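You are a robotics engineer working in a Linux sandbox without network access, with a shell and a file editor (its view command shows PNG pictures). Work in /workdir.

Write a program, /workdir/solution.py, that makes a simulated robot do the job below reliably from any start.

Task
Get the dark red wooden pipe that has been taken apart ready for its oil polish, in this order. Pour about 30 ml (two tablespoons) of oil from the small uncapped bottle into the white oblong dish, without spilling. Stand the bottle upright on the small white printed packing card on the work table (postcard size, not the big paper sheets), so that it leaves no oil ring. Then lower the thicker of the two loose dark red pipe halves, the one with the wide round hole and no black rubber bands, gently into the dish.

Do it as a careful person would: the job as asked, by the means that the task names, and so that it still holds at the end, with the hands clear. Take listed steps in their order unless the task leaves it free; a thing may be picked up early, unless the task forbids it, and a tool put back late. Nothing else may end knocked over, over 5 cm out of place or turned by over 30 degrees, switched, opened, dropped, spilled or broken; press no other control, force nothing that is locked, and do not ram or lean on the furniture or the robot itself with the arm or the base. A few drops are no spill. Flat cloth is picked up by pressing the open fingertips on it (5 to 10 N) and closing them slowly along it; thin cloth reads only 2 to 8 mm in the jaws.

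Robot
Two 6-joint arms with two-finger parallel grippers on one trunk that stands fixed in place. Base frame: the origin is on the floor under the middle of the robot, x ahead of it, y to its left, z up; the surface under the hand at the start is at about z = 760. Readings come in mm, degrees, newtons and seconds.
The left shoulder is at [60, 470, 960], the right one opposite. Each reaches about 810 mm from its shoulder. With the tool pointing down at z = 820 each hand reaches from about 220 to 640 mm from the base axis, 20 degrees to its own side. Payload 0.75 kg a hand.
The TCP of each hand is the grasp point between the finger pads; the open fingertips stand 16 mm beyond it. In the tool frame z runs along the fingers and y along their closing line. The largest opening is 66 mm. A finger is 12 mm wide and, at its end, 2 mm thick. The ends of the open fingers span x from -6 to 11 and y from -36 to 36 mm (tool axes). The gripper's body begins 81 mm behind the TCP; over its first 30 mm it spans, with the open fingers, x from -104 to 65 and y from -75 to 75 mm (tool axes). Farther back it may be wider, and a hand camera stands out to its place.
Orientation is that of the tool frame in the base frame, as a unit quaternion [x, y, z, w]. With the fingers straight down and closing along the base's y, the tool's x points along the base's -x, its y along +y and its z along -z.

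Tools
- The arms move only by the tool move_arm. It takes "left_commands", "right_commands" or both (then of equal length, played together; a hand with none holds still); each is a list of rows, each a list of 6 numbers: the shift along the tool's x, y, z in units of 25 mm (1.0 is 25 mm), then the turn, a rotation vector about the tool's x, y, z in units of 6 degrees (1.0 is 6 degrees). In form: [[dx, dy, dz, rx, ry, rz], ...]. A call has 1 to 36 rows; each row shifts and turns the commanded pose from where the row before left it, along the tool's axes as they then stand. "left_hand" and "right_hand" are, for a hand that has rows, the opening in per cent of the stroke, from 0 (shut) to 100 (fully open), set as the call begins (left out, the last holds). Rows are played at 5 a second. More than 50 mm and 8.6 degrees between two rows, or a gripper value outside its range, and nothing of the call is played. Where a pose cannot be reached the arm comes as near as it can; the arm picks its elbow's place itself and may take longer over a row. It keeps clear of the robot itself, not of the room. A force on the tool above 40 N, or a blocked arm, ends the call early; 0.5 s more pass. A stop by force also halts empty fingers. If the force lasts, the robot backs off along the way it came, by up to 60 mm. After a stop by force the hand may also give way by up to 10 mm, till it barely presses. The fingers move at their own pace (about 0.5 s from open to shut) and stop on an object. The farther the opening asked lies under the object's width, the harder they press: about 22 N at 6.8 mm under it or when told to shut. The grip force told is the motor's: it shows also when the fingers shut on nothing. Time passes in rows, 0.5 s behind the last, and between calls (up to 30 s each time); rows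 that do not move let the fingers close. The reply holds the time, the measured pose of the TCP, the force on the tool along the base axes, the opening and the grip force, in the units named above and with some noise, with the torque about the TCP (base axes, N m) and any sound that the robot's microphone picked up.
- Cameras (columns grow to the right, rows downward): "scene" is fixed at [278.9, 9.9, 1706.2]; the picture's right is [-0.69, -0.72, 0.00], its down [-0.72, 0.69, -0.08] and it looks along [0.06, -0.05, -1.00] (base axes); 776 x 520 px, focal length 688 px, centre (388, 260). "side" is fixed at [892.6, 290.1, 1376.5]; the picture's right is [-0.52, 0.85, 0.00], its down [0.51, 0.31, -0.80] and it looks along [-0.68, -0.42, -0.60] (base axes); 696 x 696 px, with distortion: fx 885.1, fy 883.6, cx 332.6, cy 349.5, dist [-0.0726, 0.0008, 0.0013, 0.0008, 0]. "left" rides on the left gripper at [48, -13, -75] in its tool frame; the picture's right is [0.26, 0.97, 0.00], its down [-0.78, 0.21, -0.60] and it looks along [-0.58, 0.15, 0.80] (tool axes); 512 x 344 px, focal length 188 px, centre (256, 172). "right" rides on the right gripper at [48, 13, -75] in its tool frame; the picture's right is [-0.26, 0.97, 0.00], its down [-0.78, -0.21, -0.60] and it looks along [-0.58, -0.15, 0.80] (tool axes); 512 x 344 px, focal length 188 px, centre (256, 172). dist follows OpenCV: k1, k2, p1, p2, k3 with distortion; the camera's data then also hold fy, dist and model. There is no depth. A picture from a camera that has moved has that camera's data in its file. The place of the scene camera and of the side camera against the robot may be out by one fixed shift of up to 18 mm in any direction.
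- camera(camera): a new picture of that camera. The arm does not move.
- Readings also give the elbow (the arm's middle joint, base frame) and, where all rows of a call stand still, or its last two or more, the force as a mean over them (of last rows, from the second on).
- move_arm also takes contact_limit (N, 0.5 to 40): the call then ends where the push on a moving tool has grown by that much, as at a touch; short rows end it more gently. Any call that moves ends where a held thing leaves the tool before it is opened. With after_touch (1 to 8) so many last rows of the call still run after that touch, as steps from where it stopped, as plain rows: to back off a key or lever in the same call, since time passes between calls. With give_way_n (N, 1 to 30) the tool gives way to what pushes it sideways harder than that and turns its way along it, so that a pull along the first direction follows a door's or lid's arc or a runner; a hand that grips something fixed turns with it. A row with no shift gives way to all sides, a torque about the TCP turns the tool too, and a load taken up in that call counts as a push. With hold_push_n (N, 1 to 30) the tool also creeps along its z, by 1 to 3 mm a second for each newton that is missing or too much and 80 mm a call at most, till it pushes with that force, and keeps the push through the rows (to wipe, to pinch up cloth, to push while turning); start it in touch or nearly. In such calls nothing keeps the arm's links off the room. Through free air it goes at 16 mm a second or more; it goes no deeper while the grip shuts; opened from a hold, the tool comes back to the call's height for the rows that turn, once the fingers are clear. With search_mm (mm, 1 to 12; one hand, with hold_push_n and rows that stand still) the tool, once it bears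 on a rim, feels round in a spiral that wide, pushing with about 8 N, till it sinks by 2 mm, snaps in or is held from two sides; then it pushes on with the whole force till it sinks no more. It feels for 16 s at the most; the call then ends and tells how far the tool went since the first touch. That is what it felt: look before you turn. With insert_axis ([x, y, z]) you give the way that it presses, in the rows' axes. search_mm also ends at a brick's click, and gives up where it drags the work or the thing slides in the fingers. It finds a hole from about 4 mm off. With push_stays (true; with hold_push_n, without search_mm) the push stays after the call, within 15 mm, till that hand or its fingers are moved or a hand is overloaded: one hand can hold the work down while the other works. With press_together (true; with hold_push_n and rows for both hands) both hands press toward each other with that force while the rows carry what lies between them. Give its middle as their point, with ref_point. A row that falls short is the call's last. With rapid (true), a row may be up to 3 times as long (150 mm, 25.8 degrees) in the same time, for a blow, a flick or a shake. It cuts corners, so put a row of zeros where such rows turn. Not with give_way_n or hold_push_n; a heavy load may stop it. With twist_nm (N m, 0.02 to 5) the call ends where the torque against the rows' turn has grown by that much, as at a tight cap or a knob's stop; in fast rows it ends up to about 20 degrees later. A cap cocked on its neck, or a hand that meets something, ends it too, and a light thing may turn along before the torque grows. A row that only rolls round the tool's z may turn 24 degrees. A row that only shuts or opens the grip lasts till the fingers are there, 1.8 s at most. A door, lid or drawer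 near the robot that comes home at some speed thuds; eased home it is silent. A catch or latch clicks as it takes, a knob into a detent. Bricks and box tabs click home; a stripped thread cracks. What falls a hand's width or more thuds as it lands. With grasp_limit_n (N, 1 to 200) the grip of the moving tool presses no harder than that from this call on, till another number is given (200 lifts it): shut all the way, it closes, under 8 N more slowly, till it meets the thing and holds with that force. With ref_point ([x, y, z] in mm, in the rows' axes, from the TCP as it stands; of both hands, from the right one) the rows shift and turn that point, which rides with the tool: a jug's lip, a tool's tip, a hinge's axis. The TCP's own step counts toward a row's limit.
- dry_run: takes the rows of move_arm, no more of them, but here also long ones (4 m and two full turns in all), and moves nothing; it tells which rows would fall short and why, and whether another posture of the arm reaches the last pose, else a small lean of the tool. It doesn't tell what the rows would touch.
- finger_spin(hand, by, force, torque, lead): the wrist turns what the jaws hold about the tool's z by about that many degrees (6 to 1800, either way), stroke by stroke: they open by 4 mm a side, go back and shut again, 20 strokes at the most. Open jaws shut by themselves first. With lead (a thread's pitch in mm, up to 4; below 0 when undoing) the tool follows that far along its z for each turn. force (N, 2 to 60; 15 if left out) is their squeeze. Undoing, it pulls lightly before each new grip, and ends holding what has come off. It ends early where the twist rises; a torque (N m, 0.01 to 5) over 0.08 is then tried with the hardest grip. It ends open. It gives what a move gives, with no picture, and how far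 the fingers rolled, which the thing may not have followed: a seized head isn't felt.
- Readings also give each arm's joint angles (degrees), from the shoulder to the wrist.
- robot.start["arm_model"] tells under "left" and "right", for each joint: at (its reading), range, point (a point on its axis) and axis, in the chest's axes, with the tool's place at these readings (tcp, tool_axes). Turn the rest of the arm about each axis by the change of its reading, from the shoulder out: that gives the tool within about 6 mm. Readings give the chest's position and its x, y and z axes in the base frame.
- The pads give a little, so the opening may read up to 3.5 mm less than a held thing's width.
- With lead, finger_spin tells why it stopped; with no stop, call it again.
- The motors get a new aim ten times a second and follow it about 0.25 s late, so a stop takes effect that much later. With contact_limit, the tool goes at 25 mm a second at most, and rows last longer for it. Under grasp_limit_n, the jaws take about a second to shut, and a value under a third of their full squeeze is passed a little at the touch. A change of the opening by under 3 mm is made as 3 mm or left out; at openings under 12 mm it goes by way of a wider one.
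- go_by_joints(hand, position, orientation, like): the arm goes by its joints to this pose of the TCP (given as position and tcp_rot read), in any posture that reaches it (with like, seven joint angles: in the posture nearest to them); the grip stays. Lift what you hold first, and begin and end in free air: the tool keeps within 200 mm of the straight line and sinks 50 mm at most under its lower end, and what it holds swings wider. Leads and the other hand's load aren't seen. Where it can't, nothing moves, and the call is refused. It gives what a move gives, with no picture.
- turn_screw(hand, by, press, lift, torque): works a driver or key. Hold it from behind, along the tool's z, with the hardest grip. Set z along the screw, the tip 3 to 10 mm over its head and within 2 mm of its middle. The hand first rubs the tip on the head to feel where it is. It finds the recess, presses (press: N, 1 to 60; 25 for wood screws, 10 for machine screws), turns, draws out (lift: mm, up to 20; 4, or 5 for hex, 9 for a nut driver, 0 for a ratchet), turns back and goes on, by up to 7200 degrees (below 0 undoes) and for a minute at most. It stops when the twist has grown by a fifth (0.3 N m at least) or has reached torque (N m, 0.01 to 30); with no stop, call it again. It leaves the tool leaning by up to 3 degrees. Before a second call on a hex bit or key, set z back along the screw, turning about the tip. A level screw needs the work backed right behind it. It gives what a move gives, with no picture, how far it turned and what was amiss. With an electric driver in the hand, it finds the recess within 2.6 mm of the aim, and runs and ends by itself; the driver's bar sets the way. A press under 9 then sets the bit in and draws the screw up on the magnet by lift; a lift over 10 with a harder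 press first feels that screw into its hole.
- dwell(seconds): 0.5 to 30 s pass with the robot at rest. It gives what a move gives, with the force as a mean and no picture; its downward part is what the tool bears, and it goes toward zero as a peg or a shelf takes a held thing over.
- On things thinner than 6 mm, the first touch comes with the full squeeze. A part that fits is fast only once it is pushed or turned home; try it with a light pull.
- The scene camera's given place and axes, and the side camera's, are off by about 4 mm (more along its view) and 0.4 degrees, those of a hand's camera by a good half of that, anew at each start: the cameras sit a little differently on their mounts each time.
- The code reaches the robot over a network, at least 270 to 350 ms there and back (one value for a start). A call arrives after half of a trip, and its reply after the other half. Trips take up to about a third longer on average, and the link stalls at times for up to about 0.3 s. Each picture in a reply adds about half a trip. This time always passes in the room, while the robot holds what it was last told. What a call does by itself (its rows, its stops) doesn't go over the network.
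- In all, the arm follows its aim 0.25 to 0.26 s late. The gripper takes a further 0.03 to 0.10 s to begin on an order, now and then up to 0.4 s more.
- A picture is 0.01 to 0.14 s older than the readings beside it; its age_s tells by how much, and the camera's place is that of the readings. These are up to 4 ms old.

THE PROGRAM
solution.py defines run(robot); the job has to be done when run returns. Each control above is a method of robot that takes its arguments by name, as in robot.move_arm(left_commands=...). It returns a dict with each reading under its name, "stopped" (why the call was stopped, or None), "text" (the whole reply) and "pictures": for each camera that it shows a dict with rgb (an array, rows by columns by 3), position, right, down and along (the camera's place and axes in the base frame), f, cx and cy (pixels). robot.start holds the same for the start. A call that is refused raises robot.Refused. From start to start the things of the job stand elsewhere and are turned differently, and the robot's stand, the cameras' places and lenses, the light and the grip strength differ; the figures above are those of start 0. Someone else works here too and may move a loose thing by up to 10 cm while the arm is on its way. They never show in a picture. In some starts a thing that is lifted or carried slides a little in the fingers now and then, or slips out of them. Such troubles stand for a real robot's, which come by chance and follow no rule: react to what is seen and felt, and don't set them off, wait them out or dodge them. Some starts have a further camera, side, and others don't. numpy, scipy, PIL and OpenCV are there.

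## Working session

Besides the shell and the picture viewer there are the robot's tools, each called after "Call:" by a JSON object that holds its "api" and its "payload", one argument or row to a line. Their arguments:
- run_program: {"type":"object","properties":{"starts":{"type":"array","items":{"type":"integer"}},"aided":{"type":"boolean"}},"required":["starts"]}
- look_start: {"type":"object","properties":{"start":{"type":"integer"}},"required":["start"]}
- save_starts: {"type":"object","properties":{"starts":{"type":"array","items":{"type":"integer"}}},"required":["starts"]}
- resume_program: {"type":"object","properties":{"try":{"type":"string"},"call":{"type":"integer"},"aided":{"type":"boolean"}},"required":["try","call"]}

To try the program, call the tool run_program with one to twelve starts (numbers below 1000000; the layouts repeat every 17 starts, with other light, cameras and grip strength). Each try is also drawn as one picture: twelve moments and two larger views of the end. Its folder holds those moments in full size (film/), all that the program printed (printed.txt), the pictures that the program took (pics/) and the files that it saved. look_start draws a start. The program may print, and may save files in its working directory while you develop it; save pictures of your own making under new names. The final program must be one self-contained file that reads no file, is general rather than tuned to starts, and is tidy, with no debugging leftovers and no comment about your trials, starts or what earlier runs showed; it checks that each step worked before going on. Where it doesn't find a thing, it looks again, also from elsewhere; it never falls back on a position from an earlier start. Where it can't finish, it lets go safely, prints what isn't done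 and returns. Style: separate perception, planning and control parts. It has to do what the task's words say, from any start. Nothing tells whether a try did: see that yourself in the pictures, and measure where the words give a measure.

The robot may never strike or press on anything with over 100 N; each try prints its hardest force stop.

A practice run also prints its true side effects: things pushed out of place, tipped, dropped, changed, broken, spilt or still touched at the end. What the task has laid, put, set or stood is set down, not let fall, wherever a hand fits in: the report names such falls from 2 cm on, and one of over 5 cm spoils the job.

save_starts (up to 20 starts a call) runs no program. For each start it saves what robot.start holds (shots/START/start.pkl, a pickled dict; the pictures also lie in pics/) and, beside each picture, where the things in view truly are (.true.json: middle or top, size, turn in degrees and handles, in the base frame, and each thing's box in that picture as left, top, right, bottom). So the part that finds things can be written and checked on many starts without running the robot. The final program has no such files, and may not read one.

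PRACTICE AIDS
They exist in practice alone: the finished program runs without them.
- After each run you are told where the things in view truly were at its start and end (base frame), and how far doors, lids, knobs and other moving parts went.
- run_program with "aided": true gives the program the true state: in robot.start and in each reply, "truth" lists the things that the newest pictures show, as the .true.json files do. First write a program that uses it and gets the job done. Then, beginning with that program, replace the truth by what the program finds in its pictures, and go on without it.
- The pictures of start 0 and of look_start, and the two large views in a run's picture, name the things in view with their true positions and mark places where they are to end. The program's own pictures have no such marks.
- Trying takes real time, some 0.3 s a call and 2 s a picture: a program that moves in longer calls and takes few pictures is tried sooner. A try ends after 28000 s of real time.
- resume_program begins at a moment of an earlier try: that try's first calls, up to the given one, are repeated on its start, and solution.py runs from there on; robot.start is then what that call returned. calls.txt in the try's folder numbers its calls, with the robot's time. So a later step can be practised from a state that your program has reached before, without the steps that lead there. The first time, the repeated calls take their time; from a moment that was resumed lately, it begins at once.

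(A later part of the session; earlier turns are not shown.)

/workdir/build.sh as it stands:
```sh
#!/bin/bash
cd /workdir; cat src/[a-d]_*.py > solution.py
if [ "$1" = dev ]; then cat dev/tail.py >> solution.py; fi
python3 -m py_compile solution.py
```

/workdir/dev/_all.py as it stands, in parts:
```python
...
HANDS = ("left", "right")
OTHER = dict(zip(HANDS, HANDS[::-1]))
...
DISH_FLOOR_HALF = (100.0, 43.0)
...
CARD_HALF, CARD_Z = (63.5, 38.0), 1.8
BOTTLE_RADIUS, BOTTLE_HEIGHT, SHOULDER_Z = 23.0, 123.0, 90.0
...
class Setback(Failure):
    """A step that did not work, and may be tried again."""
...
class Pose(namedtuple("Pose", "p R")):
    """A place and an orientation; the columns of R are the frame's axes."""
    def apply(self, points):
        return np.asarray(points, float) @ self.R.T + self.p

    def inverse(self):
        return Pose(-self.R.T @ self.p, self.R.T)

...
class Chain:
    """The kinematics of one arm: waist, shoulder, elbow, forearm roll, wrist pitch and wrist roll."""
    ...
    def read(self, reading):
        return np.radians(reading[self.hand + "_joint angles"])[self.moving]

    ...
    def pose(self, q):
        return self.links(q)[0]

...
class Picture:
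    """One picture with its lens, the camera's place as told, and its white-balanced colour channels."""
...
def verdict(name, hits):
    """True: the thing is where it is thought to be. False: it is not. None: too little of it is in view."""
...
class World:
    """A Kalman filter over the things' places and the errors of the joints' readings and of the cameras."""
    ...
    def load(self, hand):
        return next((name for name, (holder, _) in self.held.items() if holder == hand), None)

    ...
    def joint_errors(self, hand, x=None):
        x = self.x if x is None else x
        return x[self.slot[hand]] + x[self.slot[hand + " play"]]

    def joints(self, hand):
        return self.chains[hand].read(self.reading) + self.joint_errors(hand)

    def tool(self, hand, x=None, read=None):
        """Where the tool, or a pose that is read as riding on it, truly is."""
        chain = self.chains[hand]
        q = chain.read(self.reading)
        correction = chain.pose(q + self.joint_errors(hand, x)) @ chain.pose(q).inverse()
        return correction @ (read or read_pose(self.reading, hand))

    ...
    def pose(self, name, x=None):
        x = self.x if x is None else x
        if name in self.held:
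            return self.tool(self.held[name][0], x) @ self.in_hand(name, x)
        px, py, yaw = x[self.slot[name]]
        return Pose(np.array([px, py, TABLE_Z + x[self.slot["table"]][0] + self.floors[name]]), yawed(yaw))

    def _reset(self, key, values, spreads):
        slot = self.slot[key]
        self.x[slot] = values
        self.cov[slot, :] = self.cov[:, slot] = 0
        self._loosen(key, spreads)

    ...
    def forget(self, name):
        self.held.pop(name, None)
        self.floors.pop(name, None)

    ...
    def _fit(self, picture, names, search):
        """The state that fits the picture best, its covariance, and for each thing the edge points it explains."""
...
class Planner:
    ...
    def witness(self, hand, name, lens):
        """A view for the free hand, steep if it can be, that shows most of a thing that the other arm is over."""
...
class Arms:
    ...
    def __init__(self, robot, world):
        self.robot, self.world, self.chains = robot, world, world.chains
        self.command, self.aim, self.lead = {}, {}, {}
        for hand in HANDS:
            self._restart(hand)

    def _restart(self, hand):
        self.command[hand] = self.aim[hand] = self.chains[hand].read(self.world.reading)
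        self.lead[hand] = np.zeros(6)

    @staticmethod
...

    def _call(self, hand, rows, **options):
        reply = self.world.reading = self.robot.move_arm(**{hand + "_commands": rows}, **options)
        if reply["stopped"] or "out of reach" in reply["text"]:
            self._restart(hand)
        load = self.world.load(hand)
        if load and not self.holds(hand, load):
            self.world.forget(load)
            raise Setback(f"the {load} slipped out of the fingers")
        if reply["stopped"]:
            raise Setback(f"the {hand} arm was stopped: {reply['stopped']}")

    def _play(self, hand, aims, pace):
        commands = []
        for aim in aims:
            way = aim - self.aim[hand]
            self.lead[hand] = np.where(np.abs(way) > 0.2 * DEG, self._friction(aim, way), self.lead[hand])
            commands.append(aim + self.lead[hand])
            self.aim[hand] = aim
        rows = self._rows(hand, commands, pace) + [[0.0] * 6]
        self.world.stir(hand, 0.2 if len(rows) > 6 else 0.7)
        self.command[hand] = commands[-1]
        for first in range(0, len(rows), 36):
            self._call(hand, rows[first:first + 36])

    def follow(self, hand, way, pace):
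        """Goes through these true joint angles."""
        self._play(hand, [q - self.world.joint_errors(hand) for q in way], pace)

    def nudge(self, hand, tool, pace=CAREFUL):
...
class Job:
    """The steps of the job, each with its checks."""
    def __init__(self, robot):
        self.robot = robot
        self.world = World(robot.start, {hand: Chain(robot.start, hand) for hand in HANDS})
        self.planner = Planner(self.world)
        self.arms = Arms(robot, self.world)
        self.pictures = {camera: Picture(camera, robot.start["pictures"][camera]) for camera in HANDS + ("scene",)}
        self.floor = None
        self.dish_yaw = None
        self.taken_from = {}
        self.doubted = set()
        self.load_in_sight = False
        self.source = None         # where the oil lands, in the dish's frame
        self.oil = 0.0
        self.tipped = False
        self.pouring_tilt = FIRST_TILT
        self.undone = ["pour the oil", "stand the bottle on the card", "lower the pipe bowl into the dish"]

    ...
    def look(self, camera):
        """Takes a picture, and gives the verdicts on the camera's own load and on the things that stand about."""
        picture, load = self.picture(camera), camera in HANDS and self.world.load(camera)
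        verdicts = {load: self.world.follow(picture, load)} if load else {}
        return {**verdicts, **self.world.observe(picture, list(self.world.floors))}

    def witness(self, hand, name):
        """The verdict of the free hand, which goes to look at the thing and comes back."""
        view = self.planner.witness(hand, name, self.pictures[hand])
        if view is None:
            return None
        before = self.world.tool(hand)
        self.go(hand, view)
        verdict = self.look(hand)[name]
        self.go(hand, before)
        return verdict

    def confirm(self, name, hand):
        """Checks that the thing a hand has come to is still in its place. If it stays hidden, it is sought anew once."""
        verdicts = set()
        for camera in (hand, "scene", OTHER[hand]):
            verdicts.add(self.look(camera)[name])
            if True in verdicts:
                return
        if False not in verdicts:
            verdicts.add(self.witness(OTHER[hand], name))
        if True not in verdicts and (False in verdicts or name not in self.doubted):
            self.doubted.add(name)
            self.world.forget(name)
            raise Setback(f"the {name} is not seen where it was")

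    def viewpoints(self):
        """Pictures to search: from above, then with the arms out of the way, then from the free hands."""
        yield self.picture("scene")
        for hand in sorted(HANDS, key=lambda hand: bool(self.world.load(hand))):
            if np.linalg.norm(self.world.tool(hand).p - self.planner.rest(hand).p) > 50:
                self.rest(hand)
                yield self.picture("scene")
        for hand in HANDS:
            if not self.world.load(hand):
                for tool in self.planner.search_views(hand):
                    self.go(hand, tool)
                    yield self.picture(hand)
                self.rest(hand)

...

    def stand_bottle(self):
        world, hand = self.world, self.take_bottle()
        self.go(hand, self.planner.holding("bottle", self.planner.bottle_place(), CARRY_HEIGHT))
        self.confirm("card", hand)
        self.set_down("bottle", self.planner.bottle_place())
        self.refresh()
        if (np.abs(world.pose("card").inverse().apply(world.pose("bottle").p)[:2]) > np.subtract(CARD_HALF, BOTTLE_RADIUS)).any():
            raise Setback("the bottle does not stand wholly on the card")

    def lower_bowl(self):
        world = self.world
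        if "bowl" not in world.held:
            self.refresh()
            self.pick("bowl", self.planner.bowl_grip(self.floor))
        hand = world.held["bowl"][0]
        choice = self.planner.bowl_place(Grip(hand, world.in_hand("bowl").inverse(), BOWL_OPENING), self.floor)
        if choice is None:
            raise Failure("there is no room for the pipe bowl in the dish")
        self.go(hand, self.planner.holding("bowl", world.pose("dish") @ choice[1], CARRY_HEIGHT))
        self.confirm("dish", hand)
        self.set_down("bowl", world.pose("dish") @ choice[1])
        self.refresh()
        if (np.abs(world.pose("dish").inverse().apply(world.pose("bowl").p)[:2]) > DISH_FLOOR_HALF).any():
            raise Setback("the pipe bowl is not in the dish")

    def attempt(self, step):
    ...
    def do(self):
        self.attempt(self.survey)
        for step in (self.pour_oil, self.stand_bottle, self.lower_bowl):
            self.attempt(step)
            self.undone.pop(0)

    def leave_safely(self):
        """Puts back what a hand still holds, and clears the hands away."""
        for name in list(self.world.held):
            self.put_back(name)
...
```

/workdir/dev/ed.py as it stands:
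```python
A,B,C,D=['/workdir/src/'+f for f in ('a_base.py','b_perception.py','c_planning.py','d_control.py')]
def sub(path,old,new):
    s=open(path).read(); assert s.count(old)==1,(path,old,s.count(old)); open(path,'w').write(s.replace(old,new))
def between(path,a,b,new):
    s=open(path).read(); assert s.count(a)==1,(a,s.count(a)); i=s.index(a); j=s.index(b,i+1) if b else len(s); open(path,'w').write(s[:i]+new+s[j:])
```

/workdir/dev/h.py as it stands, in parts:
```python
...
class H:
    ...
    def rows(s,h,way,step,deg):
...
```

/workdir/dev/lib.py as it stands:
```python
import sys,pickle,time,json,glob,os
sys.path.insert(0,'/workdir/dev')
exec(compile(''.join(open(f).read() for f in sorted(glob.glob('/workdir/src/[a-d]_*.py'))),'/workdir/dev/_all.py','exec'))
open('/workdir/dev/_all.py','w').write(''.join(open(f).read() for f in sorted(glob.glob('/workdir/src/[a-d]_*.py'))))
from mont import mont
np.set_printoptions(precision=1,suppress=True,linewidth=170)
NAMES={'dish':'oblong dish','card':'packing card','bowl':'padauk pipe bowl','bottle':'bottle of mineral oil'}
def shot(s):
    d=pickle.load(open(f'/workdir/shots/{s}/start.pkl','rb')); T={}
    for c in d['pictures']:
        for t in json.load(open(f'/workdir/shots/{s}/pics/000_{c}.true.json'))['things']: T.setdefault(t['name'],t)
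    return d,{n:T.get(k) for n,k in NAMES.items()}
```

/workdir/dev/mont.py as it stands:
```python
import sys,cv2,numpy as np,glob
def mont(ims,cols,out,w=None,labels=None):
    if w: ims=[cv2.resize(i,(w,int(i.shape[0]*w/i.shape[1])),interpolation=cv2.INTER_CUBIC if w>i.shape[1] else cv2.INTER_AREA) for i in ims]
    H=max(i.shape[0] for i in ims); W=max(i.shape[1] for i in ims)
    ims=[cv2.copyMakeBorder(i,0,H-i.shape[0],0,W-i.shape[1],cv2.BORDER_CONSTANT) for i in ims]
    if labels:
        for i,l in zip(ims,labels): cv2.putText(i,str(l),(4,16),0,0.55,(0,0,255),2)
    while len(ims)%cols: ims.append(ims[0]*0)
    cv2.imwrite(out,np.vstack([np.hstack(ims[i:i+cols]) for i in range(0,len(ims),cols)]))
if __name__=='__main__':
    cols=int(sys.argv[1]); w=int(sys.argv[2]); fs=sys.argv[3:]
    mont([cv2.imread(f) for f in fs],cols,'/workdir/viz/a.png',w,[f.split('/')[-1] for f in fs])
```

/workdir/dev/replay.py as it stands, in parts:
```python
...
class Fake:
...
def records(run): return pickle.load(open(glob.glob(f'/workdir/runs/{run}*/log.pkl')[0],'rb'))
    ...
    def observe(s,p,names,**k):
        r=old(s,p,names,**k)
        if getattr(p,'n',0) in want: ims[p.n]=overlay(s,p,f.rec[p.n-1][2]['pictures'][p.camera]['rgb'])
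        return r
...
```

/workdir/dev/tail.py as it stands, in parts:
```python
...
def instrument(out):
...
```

View /workdir/viz/a.png

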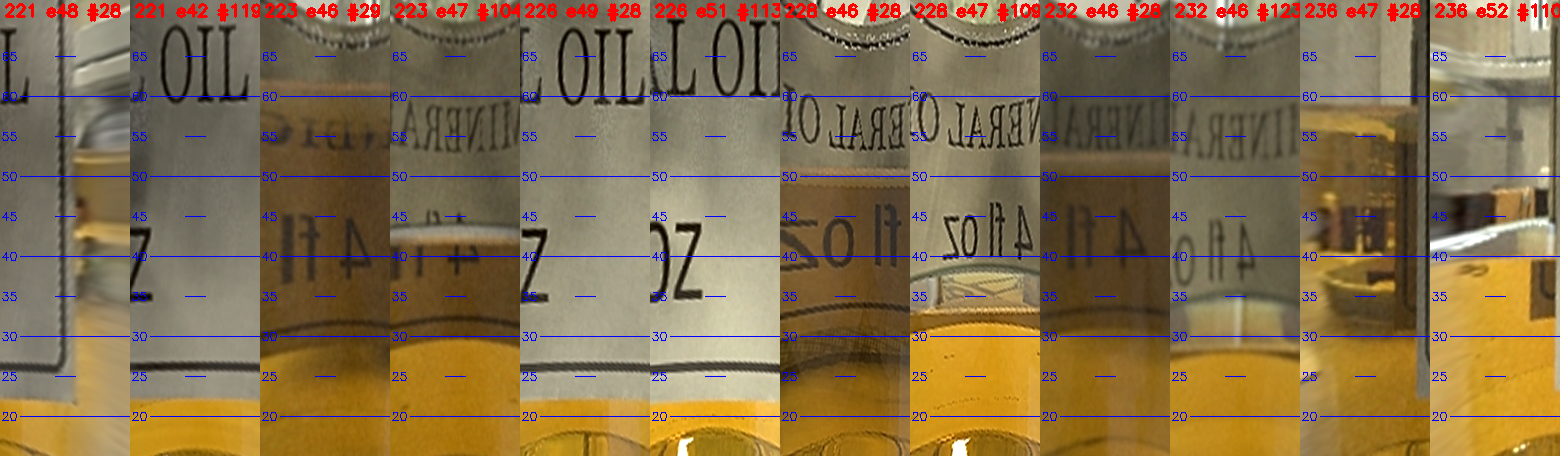

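```bash
cd /workdir/runs; grep -v "^oil\|^nudge\|^roll" 017_start232/dbg.txt | cut -c1-160 | awk '/#109 bottle/{f=1} f' | head -24; grep -n False 017_start232/dbg.txt; grep X 017_start223/dbg.txt 017_start236/dbg.txt 017_start228/dbg.txt | cut -c1-130
```

```text
follow: #109 bottle True slide=[-2.4 -1.2  0.4] [ 0.  -1.  -0.3]
observe: #109 right bowl. dish. card. off=[ 0.2 -0.1  0.3 -2.1  0.3  1.4] z=760.3
follow: 1 r t=178.9 p=[ 401.7 -121.2   98.6] lack=[ 0.5 -0.1  1.9] 0.8d q=[ 45.  21. 128.  -2. -26.   2.] F=[9.2, 10.9, -9.0] w=43.6
observe: #111 scene dish+[406.2  90. ] z=760.3
follow: 1 l t=184.0 p=[341.2 400.4 296.5] lack=[-1.2 -0.8  3.8] 0.8d q=[ 14. -13. 105.   1.  88.  -1.] F=[0.5, -0.6, -8.1] w=66.0
follow: 1 r t=185.3 p=[ 401.3 -121.9   99.3] lack=[0.9 0.6 1.2] 0.7d q=[ 45.  20. 128.  -2. -26.   2.] F=[6.3, 6.6, -9.0] w=43.6
follow: #115 bottle True slide=[-2.2 -1.4  0.6] [ 0.2 -1.1 -0.5]
observe: #115 right bowl. dish. card. off=[ 0.2 -0.1  0.3 -2.1  0.3  1.4] z=760.3
observe: #116 scene bowl+[261.8  34.3] dish+[406.3  89.9] card. z=760.3
observe: #117 left bowl+[263.6  33.7] dish+[408.4  88.8] card. off=[-1.9  0.4 -1.2  6.2  0.3  0.9] z=760.3
follow: 1 l t=193.0 p=[332.8  19.  178.4] lack=[ 0.2 -3.9  1.3] 0.5d q=[ 59.  16.  99.  -0.  30. -45.] F=[-6.0, 10.9, 1.9] w=66.0
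observe: #119 left bowl+[263.5  33.8] dish. card+[ 402.4 -124.3] off=[-2.   0.4 -0.9  5.6  0.4  1. ] z=760.3
follow: 1 l t=198.3 p=[342.7 398.  294.2] lack=[ 0.  -0.3  5. ] 1.1d q=[ 13. -13. 105.   2.  88.  -3.] F=[11.5, -4.5, 1.8] w=66.0
follow: #121 bottle True slide=[-2.2 -1.5  0.7] [ 0.2 -1.2 -0.6]
observe: #121 right bowl. dish. card. off=[ 0.  -0.1  0.3 -2.1  0.3  1.4] z=760.3
follow: #123 bottle True slide=[-2.2 -1.6  0.7] [ 0.2 -1.2 -0.6]
observe: #123 right bowl. dish. card. off=[ 0.  -0.1  0.3 -2.1  0.3  1.4] z=760.3
grip: right 66.0 w=65.7 g=0.1
follow: 4 r t=217.8 p=[ 345.7 -181.2  126. ] lack=[-0.7 -0.3 -2.1] 0.6d q=[ 45.   6. 146.  -0. -32.   0.] F=[9.0, 7.8, -10.2] w=65.7
follow: 1 r t=219.9 p=[ 384. -220.  133.] lack=[ -44.  -179.4  167.4] 49.6d q=[ 38.   2. 136. -10.  -2.  10.] F=[-0.3, -1.7, -11.0] w=65.7
observe: #133 scene bowl+[264.  34.] dish+[408.7  89.1] card+[ 403.1 -124. ] bottle+[ 402.7 -123.2] z=760.2
observe: #134 scene bowl+[264.1  33.9] dish+[408.8  89.1] card+[ 403.2 -123.9] bottle+[ 402.7 -123.1] z=760.2
bowl_grip: left z [  0.   0. -10.] gap 7 [3.3s]
follow: 4 r t=229.2 p=[ 330.1 -261.8  232.6] lack=[-0.4 -0.5 -7.8] 1.2d q=[ 38. -25. 139.  -1.  21.   1.] F=[9.3, 8.9, -0.2] w=65.7
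28:follow: #28 bottle False slide=[0. 0. 0.] [0. 0. 0.] [2.0s]
31:follow: #30 bottle False slide=[0. 0. 0.] [0. 0. 0.] [2.0s]
017_start223/dbg.txt:observe: #21 right bottleX bowl+[306.7 154.1] dish. card+[ 485.  -111.3] off=[ 1.6 -0.1  0.  -3.8 -2.6  3.5] 
017_start223/dbg.txt:observe: #38 right bowl. dishX card. off=[ 1.6 -0.1  0.  -3.2 -2.6  3. ] z=760.9
017_start223/dbg.txt:observe: #94 right bowl. dishX card. off=[ 1.7 -0.1  0.  -3.3 -2.7  3.1] z=760.9
017_start223/dbg.txt:observe: #128 left dish. card. bottleX off=[ 0.4  0.6 -0.9 -2.4  1.   2.6] z=761.4
017_start223/dbg.txt:observe: #130 left dish. card. bottleX off=[ 0.4  0.6 -0.9 -2.3  1.   2.4] z=761.4
017_start223/dbg.txt:observe: #132 left dish+[437.6 111.8] card. bottleX off=[ 0.3  0.5 -1.  -2.2  0.8  2.4] z=761.4
017_start223/dbg.txt:observe: #133 left dish+[437.6 111.7] card. bottleX off=[ 0.3  0.6 -1.  -2.2  0.8  2.4] z=761.4
017_start236/dbg.txt:observe: #138 left dish+[434.8 107. ] card. bottleX off=[-1.  -0.7  0.8  2.4 -2.3  0.1] z=760.6
017_start236/dbg.txt:observe: #139 left dish+[434.8 107. ] card. bottleX off=[-1.  -0.7  0.8  2.4 -2.3  0.1] z=760.6
017_start236/dbg.txt:observe: #141 left dish+[434.7 107.2] card. bottleX off=[-1.1 -0.9  0.7  2.7 -2.3  0.2] z=760.6
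017_start228/dbg.txt:observe: #136 left dish+[490.4  52.9] card. bottleX off=[-0.7 -0.6  0.4  4.2 -2.   0.6] z=760.9
017_start228/dbg.txt:observe: #137 left dish+[490.4  52.8] card. bottleX off=[-0.7 -0.6  0.4  4.2 -2.   0.6] z=760.9
```

```bash
cd /workdir/dev; python3 - <<'E'
from replay import *
st,rec=records('017_start232')
for n in (131,132,135,136):
    m,k,r=rec[n-1]; print(n,m,len(k.get('right_commands',[])),r['stopped'],r.get('right_joint angles')); print('   ',[l for l in r['text'].split('\n') if not l.startswith(('left_','right_','chest'))])
import re
for d in sorted(glob.glob('/workdir/runs/01[1267]*')):
    st,rec=pickle.load(open(d+'/log.pkl','rb'))
    for i,(m,k,r) in enumerate(rec):
        ex=[l for l in r['text'].split('\n') if not l.startswith(('left','right','chest','t:','taken'))]
        ex=[l for l in ex if l.strip() and 'mean' not in l]
        if ex: print(d[-12:],i+1,m,[e[:230] for e in ex])
E
```

```text
131 move_arm 12 None [45.2, 6.5, 0.0, 145.3, 2.0, -32.0, -1.1]
    ['t: 217.8', "right joints allow a turn about the tool's z of: [170.0, -170.0]"]
132 move_arm 20 None [37.5, 1.7, 0.0, 135.7, -7.7, -1.9, 8.3]
    ['t: 219.9', "right hand out of reach, approached as far as the arm can: row 5 (row 5: the arm can't take that pose from this posture; short by 3.0 mm and 1.0 degrees)", "right joints allow a turn about the tool's z of: [190.0, -220.0]"]
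135 move_arm 14 None [37.8, -25.2, 0.0, 139.3, 1.1, 20.3, -0.3]
    ['t: 229.2', "right joints allow a turn about the tool's z of: [170.0, -170.0]"]
136 move_arm 12 None [13.5, -14.4, 0.0, 104.5, 3.2, 88.2, -2.1]
    ['t: 232.6', "right joints allow a turn about the tool's z of: [170.0, -170.0]"]
016_start213 48 move_arm ['stopped in row 6 (right hand): the held thing left the tool; the commanded pose is now the measured one']
016_start214 61 move_arm ['stopped in row 11 (right hand): the held thing left the tool; the commanded pose is now the measured one']
```

```bash
cd /workdir/dev; cat > t30.py <<'E'
"""at each confirm of a replayed run: shift the belief, and see whether the cameras still say True"""
from replay import *
import copy
instrument(open('/dev/null','w'))
oldc=Job.confirm
def confirm(s,name,hand):
    w=s.world; x0,c0=w.x.copy(),w.cov.copy(); n0=len(s.robot.log); oldc(s,name,hand); x1,c1=w.x.copy(),w.cov.copy()
    pics=[Picture(k['camera'],r['pictures'][k['camera']]) for m,k,r in itertools.takewhile(lambda e:e[0]=='camera',s.robot.rec[n0:len(s.robot.log)])]
    out=[]
    for d in (6,10,16,30,60,100):
        txt=''
        for a in (0.3,1.87,3.44,5.0):
            w.x,w.cov=x0.copy(),c0.copy(); w.x[w.slot[name][:2]]+=d*np.array([np.cos(a),np.sin(a)]); v=None
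            for p in pics:
                v=w.observe(p,[name])[name]
                if v: break
            if v:
                rel=lambda x:(w.tool(hand,x).inverse()@w.pose(name,x)).p
                txt+=f'T{np.linalg.norm(rel(w.x)-rel(x1)):.0f}'
            else: txt+='x' if v is False else '.'
        out.append(f'{d}:{txt}')
    w.x,w.cov=x1,c1; print(run[-3:],name,[p.camera[0] for p in pics],' '.join(out),flush=True)
Job.confirm=confirm
for run in sys.argv[1:]:
    try: Job(Fake(run)).do()
    except End: pass
E
(python3 t30.py 017_start222 017_start228 017_start230 > /tmp/a.txt 2>&1 & python3 t30.py 017_start231 017_start236 017_start226 >/tmp/b.txt 2>&1; wait); cat /tmp/a.txt /tmp/b.txt
```

```text
222 bottle ['r'] 6:T2T1T3T3 10:T10T2T4T4 16:T13T9T6T5 30:T25T32xx 60:xxT60x 100:xxT100x
222 bottle ['r'] 6:T9T1T2T2 10:T13T1T3T3 16:T18xT13x 30:T27xxx 60:xxxx 100:xx..
222 bottle ['r'] 6:T9T7T3T2 10:T16T10T11x 16:T18xxx 30:T29xxx 60:xxxx 100:xx..
222 dish ['r', 's', 'l'] 6:xxx. 10:.xx. 16:.xx. 30:.xx. 60:.xx. 100:.xx.
The dish holds about 33 ml of oil.
222 card ['r', 's'] 6:xxxx 10:xxxx 16:xxxx 30:xxx. 60:xx.. 100:xxx.
222 bowl ['l'] 6:T1T2T0T1 10:T1T3T1T2 16:T2T4T1T8 30:xxxx 60:xxxx 100:xxxx
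222 bowl ['l'] 6:T1T2T1T1 10:T1T3T1T3 16:xxxT11 30:xxxx 60:xxxx 100:x.xx
222 bowl ['l'] 6:T1T2T1T3 10:xT3xT5 16:xxxx 30:xxxx 60:xxxx 100:x.xx
222 dish ['l', 's'] 6:.xxx 10:xxxx 16:xxxx 30:xxxx 60:.xxx 100:x.xx
228 bottle ['r'] 6:T10T4T3T3 10:T11T6T5T4 16:T15T12T20T17 30:T29T23T32T33 60:xT59T58T64 100:xxxx
228 bottle ['r'] 6:T7T6T5T6 10:T10T7T7T5 16:T17T19xx 30:xxxx 60:xxxx 100:xx..
228 bottle ['r'] 6:T8T7T3T2 10:T14T10xT4 16:T13xT14x 30:xxxx 60:xx.x 100:xx..
228 dish ['r', 's'] 6:xxxx 10:xxxx 16:xxxx 30:xxxx 60:xx.x 100:xxxx
The dish holds about 30 ml of oil.
228 card ['r', 's'] 6:xxxx 10:xxxx 16:xx.. 30:.xxx 60:xx.x 100:.xxx
228 bowl ['l'] 6:T2T1T2T3 10:T2T1T2T4 16:T3T9xx 30:xxxx 60:xxxx 100:x.xx
228 bowl ['l'] 6:T1T0T1T3 10:T2T1T1T4 16:xxxx 30:xxxx 60:xxxx 100:x.xx
228 bowl ['l'] 6:T2T1T1T3 10:xT10xx 16:xxxx 30:xxxx 60:xxxx 100:x.xx
228 dish ['l'] 6:T5T2T5T1 10:T5T3T1T11 16:.xxT19 30:.xxT38 60:xx.. 100:....
230 bottle ['r'] 6:T2T2T2T1 10:T8T3T4T2 16:T15T5T8x 30:T27xxx 60:T58xxx 100:xxT97x
230 bottle ['r'] 6:T7T1T6T2 10:T11T1T7T3 16:T18xxx 30:T32xxx 60:T66xxx 100:xx.x
230 bottle ['r'] 6:T10T1T3T1 10:xxxx 16:xxT16x 30:T30xxx 60:xx.x 100:xx..
230 dish ['r'] 6:.... 10:.... 16:..x. 30:..x. 60:...x 100:...x
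The dish holds about 32 ml of oil.
230 card ['r', 's'] 6:T6.x. 10:xxxx 16:xx.. 30:xxx. 60:xx.. 100:xxx.
230 bowl ['l'] 6:T0T1T0T2 10:T1T2T0T3 16:T1xT1T9 30:xxxx 60:xxxx 100:T88xxx
230 bowl ['l'] 6:T0T2T1T2 10:T1T3T1T3 16:xxxT12 30:xxxx 60:xxxx 100:x.xx
230 bowl ['l'] 6:T1T3T1T3 10:xxxT5 16:xxxx 30:xxxx 60:xxxx 100:x.xx
230 dish ['l'] 6:T1T2T1T2 10:T2T3T2T3 16:T9T14.T17 30:xx.T27 60:..x. 100:....
231 bottle ['r'] 6:T3T3T5T4 10:T6T3T5T5 16:T11xxx 30:xT34xx 60:xT57T61x 100:xxxx
231 bottle ['r'] 6:T8T1T2T2 10:T13T5T3T3 16:T18xxx 30:T28xxx 60:xxT59x 100:xx..
231 bottle ['r'] 6:T9T7T5T2 10:T9T11T11T4 16:T14xxx 30:T29xxx 60:xx.x 100:xx..
231 dish ['r', 's'] 6:T5.xx 10:xxxx 16:xxxx 30:xxxx 60:xxxx 100:xx.x
The dish holds about 28 ml of oil.
231 card ['r', 's'] 6:T6.x. 10:xxxx 16:xxx. 30:xxx. 60:x.x. 100:xxx.
231 bowl ['l'] 6:T1T2T1T1 10:T1T3T1T2 16:xT4T1x 30:xxxx 60:xxxx 100:xxxx
231 bowl ['l'] 6:T1T2T1T1 10:T1T3T1T3 16:xxxT11 30:xxxx 60:xxxx 100:x.xx
231 bowl ['l'] 6:T1T2T0T2 10:xxxx 16:xxxx 30:xxxx 60:xx.x 100:x.xx
231 dish ['l', 's', 'r'] 6:.... 10:.... 16:...T24 30:T26..T28 60:.... 100:....
236 bottle ['r'] 6:T2T5T2T3 10:T5T7T3T5 16:T22T15T5x 30:T26xT37x 60:xxT45x 100:xxxx
236 bottle ['r'] 6:T5T8T2T2 10:T11T6T3T3 16:xT18xx 30:xxT34x 60:xxxx 100:T101x..
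236 bottle ['r'] 6:T7T8T2T2 10:T7T13xT9 16:xxxx 30:T29xxx 60:xx.. 100:xx..
236 dish ['r', 's', 'l'] 6:xxxx 10:xxx. 16:.xx. 30:.xx. 60:.xx. 100:.xx.
The dish holds about 31 ml of oil.
236 card ['r', 's'] 6:x.T5. 10:x.T9. 16:T17..T17 30:xxx. 60:xxx. 100:xx..
236 bowl ['l'] 6:T1T1T1T2 10:T1T1T2T3 16:T1xT2T4 30:xxxx 60:xxxx 100:x.xx
236 bowl ['l'] 6:T1T1T0T2 10:T1T1T1T4 16:T9xxx 30:xxxx 60:xxxx 100:x..x
236 bowl ['l'] 6:T1T2T1T2 10:xxxT5 16:xxxx 30:xxxx 60:xx.x 100:x..x
236 dish ['l'] 6:T4T1T1T12 10:T10T1T3T12 16:T11.xT13 30:x.x. 60:x.x. 100:xx..
226 bottle ['r'] 6:T3T4T3T3 10:T5T7T4T10 16:T11T13T7T14 30:xT26T31x 60:xxxx 100:xxxx
226 bottle ['r'] 6:T6T3T4T4 10:T9T10T7T5 16:T13T14xx 30:xxxx 60:xxxx 100:T95x..
226 bottle ['r'] 6:T8T7T2T2 10:T14T9xx 16:T14xxx 30:xxxx 60:xx.. 100:T99x..
226 dish ['r', 's'] 6:xxx. 10:xxxx 16:xxxx 30:xxxx 60:xx.x 100:xxxx
The dish holds about 29 ml of oil.
226 card ['r', 's'] 6:T6.x. 10:xxxx 16:x.xx 30:xxx. 60:..x. 100:.x.x
226 bowl ['l'] 6:T2T3T2T1 10:T2T4T1T1 16:T2xxT8 30:xxxx 60:xxxx 100:xxxx
226 bowl ['l'] 6:T0T1T1T1 10:T1T2T1T11 16:xxxT12 30:xxxx 60:xxxx 100:x.xx
226 bowl ['l'] 6:T0T2T0T2 10:xxxx 16:xxxx 30:xxxx 60:xx.x 100:x.xx
226 dish ['l', 's'] 6:xxx. 10:xT13xx 16:xT15xx 30:xxxx 60:xxxx 100:x.xx
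```

```bash
cd /workdir/dev; cat > t31.py <<'E'
"""stores the world and the pictures at each confirm of replayed runs"""
from replay import *
instrument(open('/dev/null','w'))
oldc=Job.confirm; cases=[]
def confirm(s,name,hand):
    w=s.world; st=dict(x=w.x.copy(),cov=w.cov.copy(),floors=dict(w.floors),held={k:(h,(p.p,p.R)) for k,(h,p) in w.held.items()},reading={k:v for k,v in w.reading.items() if k!='pictures'}); n0=len(s.robot.log); oldc(s,name,hand)
    pics=[(k['camera'],r['pictures'][k['camera']]) for m,k,r in itertools.takewhile(lambda e:e[0]=='camera',s.robot.rec[n0:len(s.robot.log)])]
    cases.append((run,n0+1,name,hand,st,w.x.copy(),pics))
Job.confirm=confirm
for run in sys.argv[1:]:
    cases=[]; f=Fake(run)
    try: Job(f).do()
    except End: pass
    pickle.dump((f.start,cases),open(f'/tmp/cases_{run}.pkl','wb'))
E
(python3 t31.py 017_start222 017_start228 017_start230 017_start221 017_start223 017_start232 > /tmp/a.txt 2>&1 & python3 t31.py 017_start231 017_start236 017_start226 017_start234 017_start235 017_start237 >/tmp/b.txt 2>&1; wait); cat /tmp/a.txt /tmp/b.txt | grep -v "dish holds"
cat > t32.py <<'E'
from lib import *
def cases(kind):
    for f in sorted(glob.glob('/tmp/cases_*.pkl')):
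        start,cs=pickle.load(open(f,'rb')); w=World(start,{h:Chain(start,h) for h in HANDS})
        for run,n,name,hand,st,x1,pics in cs:
            if name not in kind: continue
            def reset(st=st):
                w.x,w.cov,w.floors,w.reading=st['x'].copy(),st['cov'].copy(),dict(st['floors']),st['reading']; w.held={k:(h,Pose(*p)) for k,(h,p) in st['held'].items()}
            reset(); yield run,n,name,hand,w,reset,x1,[Picture(c,d) for c,d in pics],pics
if __name__=='__main__':
  for run,n,name,hand,w,reset,x1,pics,_ in cases(sys.argv[1:]):
    def show(hits): return ' '.join(f'{str(k)[0]}{sum(v)}/{len(v)}' for k,v in hits.items())
    _,_,h=w._fit(pics[0],[name],True); sc=Picture('scene',pickle.load(open(f'/tmp/cases_{run}.pkl','rb'))[0]['pictures']['scene'])
    txt=f"{run[-3:]} #{n} {show(h[name])} | scene sees {sum(len(v) for v in w._fit(sc,[name],False)[2][name].values())} |"
    for d in (16,30,60,100):
        for a in (0.3,1.87,3.44,5.0):
            reset(); w.x[w.slot[name][:2]]+=d*np.array([np.cos(a),np.sin(a)]); _,_,h=w._fit(pics[0],[name],True)
            if verdict(name,h[name]) and np.mean(np.concatenate(list(h[name].values())))>.4: txt+=f' {d}: {show(h[name])};'
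    print(txt,flush=True)
E
python3 t32.py bottle
```

```text
221 #21 r21/28 f6/8 w24/26 | scene sees 28 | 16: r18/28 f5/12 w19/26; 16: r25/28 f2/5 w3/26; 16: r15/28 f2/5 w24/26; 16: r10/28 f6/12 w24/26; 30: r16/28 f4/12 w19/26; 30: r25/28 f2/9 w3/26; 30: r17/28 w6/22; 60: r12/17 w3/7;
221 #23 r15/28 f12/12 w24/26 | scene sees 28 | 16: r26/28 f7/12 w19/26; 16: r18/28 f0/2 w13/26; 30: r13/28 f7/12 w19/26;
221 #25 r18/28 f12/12 w26/26 | scene sees 28 | 16: r10/28 f3/12 w19/26;
222 #21 r16/28 f10/12 w24/26 | scene sees 28 | 16: r24/28 f4/12 w19/26; 16: r14/28 f7/12 w20/26; 16: r16/28 f6/7 w22/26; 16: r14/28 f9/12 w24/26; 30: r27/28 f3/12 w18/26; 30: r20/28 f1/3 w4/26; 60: r9/13 w5/9; 100: r12/21 w0/1;
222 #23 r15/28 f12/12 w24/26 | scene sees 28 | 16: r27/28 f5/12 w21/26; 16: r15/28 f0/3 w15/26; 30: r7/28 f7/12 w15/26;
222 #25 r22/28 f12/12 w24/26 | scene sees 13 | 30: r7/28 f8/12 w14/26;
223 #21 r21/28 f2/4 w23/26 | scene sees 28 | 16: r20/28 f4/12 w26/26; 16: r18/28 f1/3 w15/26; 16: r20/28 w12/23; 16: r16/28 f0/1 w14/26; 30: r22/28 f2/12 w24/26; 30: r19/28 f1/5 w14/26; 60: r13/16 f0/3 w8/25;
223 #24 r19/28 f3/12 w26/26 | scene sees 28 | 16: r27/28 f4/12 w24/26; 16: r27/28 f3/12 w26/26;
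223 #26 r27/28 f5/12 w26/26 | scene sees 28 | 16: r7/28 f2/12 w24/26; 16: r10/28 f0/1 w15/22;
226 #21 r23/28 f3/3 w24/26 | scene sees 28 | 16: r24/28 f3/12 w20/26; 16: r25/28 f3/12 w19/26; 16: r22/28 f2/3 w21/26; 16: r24/28 f0/1 w7/25; 30: r24/28 f0/11 w3/26; 30: r17/28 w3/20;
226 #23 r26/28 f8/10 w24/26 | scene sees 28 | 16: r26/28 f2/12 w19/26; 16: r27/28 f6/12 w23/26; 100: r17/28 f0/12 w12/24;
226 #25 r22/28 f12/12 w25/26 | scene sees 28 |
228 #21 r22/28 f1/3 w18/26 | scene sees 28 | 16: r23/28 f1/12 w23/26; 16: r24/28 f3/7 w23/26; 16: r11/28 w13/23; 16: r19/28 w9/21; 30: r24/28 f6/12 w20/26; 30: r22/28 f2/2 w11/25; 30: r16/28 w10/16; 30: r20/28 w2/20; 60: r11/17 w2/7;
228 #23 r28/28 f5/12 w26/26 | scene sees 28 | 16: r26/28 f2/12 w22/26;
228 #25 r25/28 f12/12 w26/26 | scene sees 28 | 16: r8/28 f4/12 w22/26;
230 #21 r21/28 f5/6 w25/26 | scene sees 28 | 16: r20/28 f8/12 w16/26; 16: r15/28 f5/6 w26/26; 16: r20/28 f0/5 w26/26; 30: r23/28 f3/12 w14/26; 60: r24/28 f0/12 w17/26; 100: r12/16;
230 #23 r20/28 f12/12 w26/26 | scene sees 28 | 16: r26/28 f4/12 w16/26; 30: r23/28 f0/12 w17/26; 60: r17/28 f0/12 w12/26;
230 #25 r25/28 f12/12 w26/26 | scene sees 19 |
231 #21 r18/28 f5/6 w22/26 | scene sees 28 | 16: r18/28 f9/12 w14/26; 30: r22/28 f0/1 w9/24; 60: r13/15 w4/7;
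231 #23 r24/28 f12/12 w24/26 | scene sees 28 | 16: r25/28 f7/12 w16/26; 30: r7/28 f6/12 w16/26;
231 #25 r27/28 f12/12 w26/26 | scene sees 28 | 16: r7/28 f6/12 w15/26; 30: r7/28 f8/12 w17/26;
232 #21 r28/28 f4/9 w26/26 | scene sees 28 | 16: r28/28 f4/12 w25/26; 16: r28/28 f4/12 w25/26; 16: r18/28 f4/6 w23/26; 30: r27/28 f5/12 w12/26; 60: r21/28 f3/12 w12/26; 100: r20/28 f3/12 w11/26;
232 #23 r13/28 f12/12 w24/26 | scene sees 28 | 16: r27/28 f5/12 w21/26; 30: r25/28 f2/12 w12/26;
232 #25 r11/11 f1/12 w26/26 | scene sees 20 | 16: r1/17 f1/12 w22/26; 16: r0/3 f0/2 w13/23;
234 #21 r21/28 f5/5 w19/26 | scene sees 28 | 16: r21/28 f5/12 w16/26; 16: r22/28 f1/4 w7/26; 16: r24/28 w11/25; 30: r18/28 f1/12 w14/26; 30: r19/28 w7/21; 60: r11/18 w2/10;
234 #23 r25/28 f11/12 w20/26 | scene sees 28 | 16: r26/28 f4/12 w16/26; 16: r17/28 f0/1 w13/25;
234 #25 r18/28 f12/12 w23/26 | scene sees 17 |
235 #21 r17/28 f6/7 w24/26 | scene sees 28 | 16: r21/28 f4/12 w20/26; 16: r22/28 f4/12 w18/26; 16: r14/28 f0/6 w21/26;
235 #23 r14/28 f12/12 w21/26 | scene sees 28 | 16: r27/28 f4/12 w19/26;
235 #25 r25/28 f12/12 w23/26 | scene sees 27 | 16: r4/28 f9/12 w19/26;
236 #21 r23/28 f3/4 w23/26 | scene sees 28 | 16: r13/28 f1/12 w16/26; 16: r25/28 f3/12 w26/26; 16: r22/28 f0/3 w19/26; 30: r13/28 f0/12 w15/26; 30: r9/19 w11/17; 60: r5/15 w9/13;
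236 #23 r15/28 f12/12 w22/26 | scene sees 28 | 16: r26/28 f6/12 w14/26;
236 #25 r19/28 f12/12 w24/26 | scene sees 22 |
237 #21 r23/28 f3/3 w24/26 | scene sees 28 | 16: r23/28 f0/5 w24/26; 16: r24/28 f4/12 w19/26; 16: r20/28 w5/24; 30: r22/28 f0/12 w5/26; 30: r18/28 w3/21;
237 #23 r14/28 f10/12 w22/26 | scene sees 28 | 16: r26/28 f5/12 w18/26; 16: r28/28 f6/12 w16/26; 16: r12/28 f0/2 w17/26;
237 #25 r21/28 f12/12 w25/26 | scene sees 28 |
```

```bash
cd /workdir/dev; grep -h "^observe.*scene.*X" ../runs/01[1267]*/dbg.txt | cut -c1-120 | head; cat > t33.py <<'E'
from t32 import *
from replay import records
tot={}
for run,n,name,hand,w,reset,x1,pics,_ in cases(['bottle','bowl']):
    st,rec=records(run); k=max(i for i in range(n) if rec[i][0]=='camera' and rec[i][1]['camera']=='scene')
    if n-k>4: continue
    sc=Picture('scene',rec[k][2]['pictures']['scene']); rd=[r for m,_,r in rec[:k] if m=='move_arm'][-1]; txt=''
    for d in (0,4,6,10,16,30,60,100):
        txt+=f' {d}:'
        for a in (0.3,1.87,3.44,5.0)[:4 if d else 1]:
            reset(); w.reading=rd; w.x[w.slot[name][:2]]+=d*np.array([np.cos(a),np.sin(a)]); v=w.observe(sc,list(w.floors))[name]; txt+={True:'T',False:'x',None:'.'}[v]
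    print(run[-3:],name,txt,flush=True)
E
python3 t33.py
```

```text
observe: #223 scene dish+[452.3 115.2] card+[ 469.9 -132.5] bottle+[ 470.8 -131.6] bowlX z=760.0
221 bottle  0:T 4:xxxx 6:xxxx 10:xxxx 16:xxxx 30:xxxx 60:xxxx 100:xxxx
221 bowl  0:T 4:xxTx 6:xxxx 10:xxxx 16:xxxx 30:xxxx 60:xxxx 100:xxxx
222 bottle  0:T 4:xxxx 6:xxxx 10:xxxx 16:xxxx 30:xxxx 60:xxxx 100:xxxx
222 bowl  0:T 4:xxxT 6:xxxx 10:xxxx 16:xxxx 30:xxxx 60:xxxx 100:xxxx
223 bottle  0:T 4:xxxx 6:xxxx 10:xxxx 16:xxxx 30:xxxx 60:xxxx 100:xxxx
223 bottle  0:T 4:xxxx 6:xxxx 10:xxxx 16:xxxx 30:xxxx 60:xxxx 100:xx.x
223 bowl  0:T 4:xxxx 6:xxxx 10:xxxx 16:xxxx 30:xxxx 60:xxxx 100:xxxx
226 bottle  0:T 4:xxxx 6:xxxx 10:xxxx 16:xxxx 30:xxxx 60:xxxx 100:xxxx
226 bowl  0:T 4:xxxx 6:xxxx 10:xxxx 16:xxxx 30:xxxx 60:xxxx 100:xxxx
228 bottle  0:T 4:xxxx 6:xxxx 10:xxxx 16:xxxx 30:xxxx 60:xxxx 100:xxxx
228 bowl  0:T 4:xTxx 6:xTxx 10:xTxx 16:xxxx 30:xxxx 60:xxxx 100:xxxx
230 bottle  0:T 4:xxxx 6:xxxx 10:xxxx 16:xxxx 30:xxxx 60:xxxx 100:xxxx
230 bowl  0:T 4:Txxx 6:xxxx 10:xxxx 16:xxxx 30:xxxx 60:xxxx 100:xxxx
231 bottle  0:T 4:xxxx 6:xxxx 10:xxxx 16:xxxx 30:xxxx 60:xxxx 100:xxxx
231 bowl  0:T 4:Txxx 6:xxxx 10:xxxx 16:xxxx 30:xxxx 60:xxxx 100:xxxx
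232 bottle  0:T 4:xxxx 6:xxxx 10:xxxx 16:xxxx 30:xxxx 60:xxxx 100:xxxx
234 bottle  0:T 4:xxxx 6:xxxx 10:xxxx 16:xxxx 30:xxxx 60:xxxx 100:xxxx
234 bowl  0:T 4:xxxx 6:xxxx 10:Txxx 16:xxxx 30:xxxx 60:xxxx 100:xxxx
235 bottle  0:T 4:xxxx 6:xxxx 10:xxxx 16:xxxx 30:xxxx 60:xxxx 100:xxxx
235 bowl  0:T 4:Txxx 6:xxxx 10:xxxx 16:xxxx 30:xxxx 60:xxxx 100:xxxx
236 bottle  0:T 4:xxxx 6:xxxx 10:xxxx 16:xxxx 30:xxxx 60:xxxx 100:xxxx
237 bottle  0:T 4:xxxx 6:xxxx 10:xxxx 16:xxxx 30:xxxx 60:xxxx 100:xxxx
237 bowl  0:T 4:xxxx 6:xxxx 10:xxxx 16:xxxx 30:xxxx 60:xxxx 100:xxxx
```

```bash
cd /workdir/dev; cat > e32.py <<'E'
from ed import *
s=open(D).read()
a=s.index('    def confirm(self'); b=s.index('    def viewpoints(self')
s=s[:a]+'''    def confirm(self, name, hand):
        """Checks that the thing a hand has come to is still in its place, and has it sought anew if that is in doubt.

        The scene camera judges best. Where a doubt has come to nothing before, any camera may
        clear the thing, and it may also stay hidden.
        """
        place = self.world.pose(name).p
        wary = np.linalg.norm(place - self.doubted.get(name, 0)) > 5
        verdicts = {self.look("scene")[name]}
        if not (wary and False in verdicts):
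            verdicts.add(self.look(hand)[name])
            if True not in verdicts:
                verdicts.add(self.witness(OTHER[hand], name))
        if True not in verdicts and (wary or False in verdicts):
            self.doubted[name] = place
            self.world.forget(name)
            raise Setback(f"the {name} is not seen where it was")

'''+s[b:]
open(D,'w').write(s)
sub(D,'self.doubted = set()','self.doubted = {}          # of each thing, the place at which it was last missed')
sub(D,'''        """The verdict of the free hand, which goes to look at the thing and comes back."""
        view = self.planner.witness(hand, name, self.pictures[hand])
        if view is None:
            return None
        before = self.world.tool(hand)
''','''        """The verdict of the free hand, which goes to look at the thing if need be, and comes back."""
        if self.look(hand)[name]:
            return True
        before, view = self.world.tool(hand), self.planner.witness(hand, name, self.pictures[hand])
        if view is None:
            return None
''')
sub(D,'''        self.command, self.aim, self.lead = {}, {}, {}
        for hand in HANDS:
            self._restart(hand)

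    def _restart(self, hand):
        self.command[hand] = self.aim[hand] = self.chains[hand].read(self.world.reading)
        self.lead[hand] = np.zeros(6)
''','''        self.command, self.aim, self.lead = {}, {}, {}
        for hand in HANDS:
            self._restart(hand, np.zeros(6))

    def _restart(self, hand, lead):
        self.aim[hand], self.lead[hand] = self.chains[hand].read(self.world.reading), lead
        self.command[hand] = self.aim[hand] + lead
''')
sub(D,'''    def _call(self, hand, rows, **options):
        reply = self.world.reading = self.robot.move_arm(**{hand + "_commands": rows}, **options)
        if reply["stopped"] or "out of reach" in reply["text"]:
            self._restart(hand)
''','''    def _call(self, hand, rows, **options):
        """Plays the rows, and tells whether the arm could take them all."""
        reply = self.world.reading = self.robot.move_arm(**{hand + "_commands": rows}, **options)
        short = "out of reach" in reply["text"]
        if reply["stopped"] or short:
            self._restart(hand, np.zeros(6) if reply["stopped"] else self.lead[hand])
''')
sub(D,'''            raise Setback(f"the {hand} arm was stopped: {reply['stopped']}")
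''','''            raise Setback(f"the {hand} arm was stopped: {reply['stopped']}")
        return not short
''')
sub(D,'''        for first in range(0, len(rows), 36):
            self._call(hand, rows[first:first + 36])
''','''        return all(self._call(hand, rows[first:first + 36]) for first in range(0, len(rows), 36))
''')
sub(D,'''        """Goes through these true joint angles."""
        self._play(hand, [q - self.world.joint_errors(hand) for q in way], pace)
''','''        """Goes through these true joint angles; where the arm falls short, it goes on from there."""
        for _ in range(4):
            if self._play(hand, [q - self.world.joint_errors(hand) for q in way], pace):
                return
            way = way[np.linalg.norm(way - self.world.joints(hand), axis=1).argmin():]
        raise Setback(f"the {hand} arm cannot follow its path")
''')
sub(D,'''        if (np.abs(world.pose("card").inverse().apply(world.pose("bottle").p)[:2]) > np.subtract(CARD_HALF, BOTTLE_RADIUS)).any():
            raise Setback("the bottle does not stand wholly on the card")
''','''        if not self.bottle_on_card():
            raise Setback("the bottle does not stand wholly on the card")
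''')
sub(D,'''        if (np.abs(world.pose("dish").inverse().apply(world.pose("bowl").p)[:2]) > DISH_FLOOR_HALF).any():
            raise Setback("the pipe bowl is not in the dish")
''','''        if not world.within("bowl", "dish", DISH_FLOOR_HALF):
            raise Setback("the pipe bowl is not in the dish")
''')
sub(D,'''    def stand_bottle(self):''','''    def bottle_on_card(self):
        return self.world.within("bottle", "card", np.subtract(CARD_HALF, BOTTLE_RADIUS))

    def stand_bottle(self):''')
sub(D,'''            self.undone.pop(0)
''','''            self.undone.pop(0)
        if not self.bottle_on_card():
            self.undone.append("stand the bottle on the card again")
            self.attempt(self.stand_bottle)
''')
sub(B,'''    def _reset(self, key''','''    def within(self, name, base, half):
        """Whether a thing's middle lies in the rectangle of this half size round the middle of another."""
        return (np.abs(self.pose(base).inverse().apply(self.pose(name).p)[:2]) < half).all()

    def _reset(self, key''')
E
python3 e32.py; cd ..; ./build.sh dev; rm -rf /tmp/src_018; cp -r src /tmp/src_018; python3 -c "
import numpy as np
way=[np.zeros(6),np.ones(6)]; print(np.linalg.norm(way-np.ones(6)*.8,axis=1).argmin())"
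```

```text
1
```

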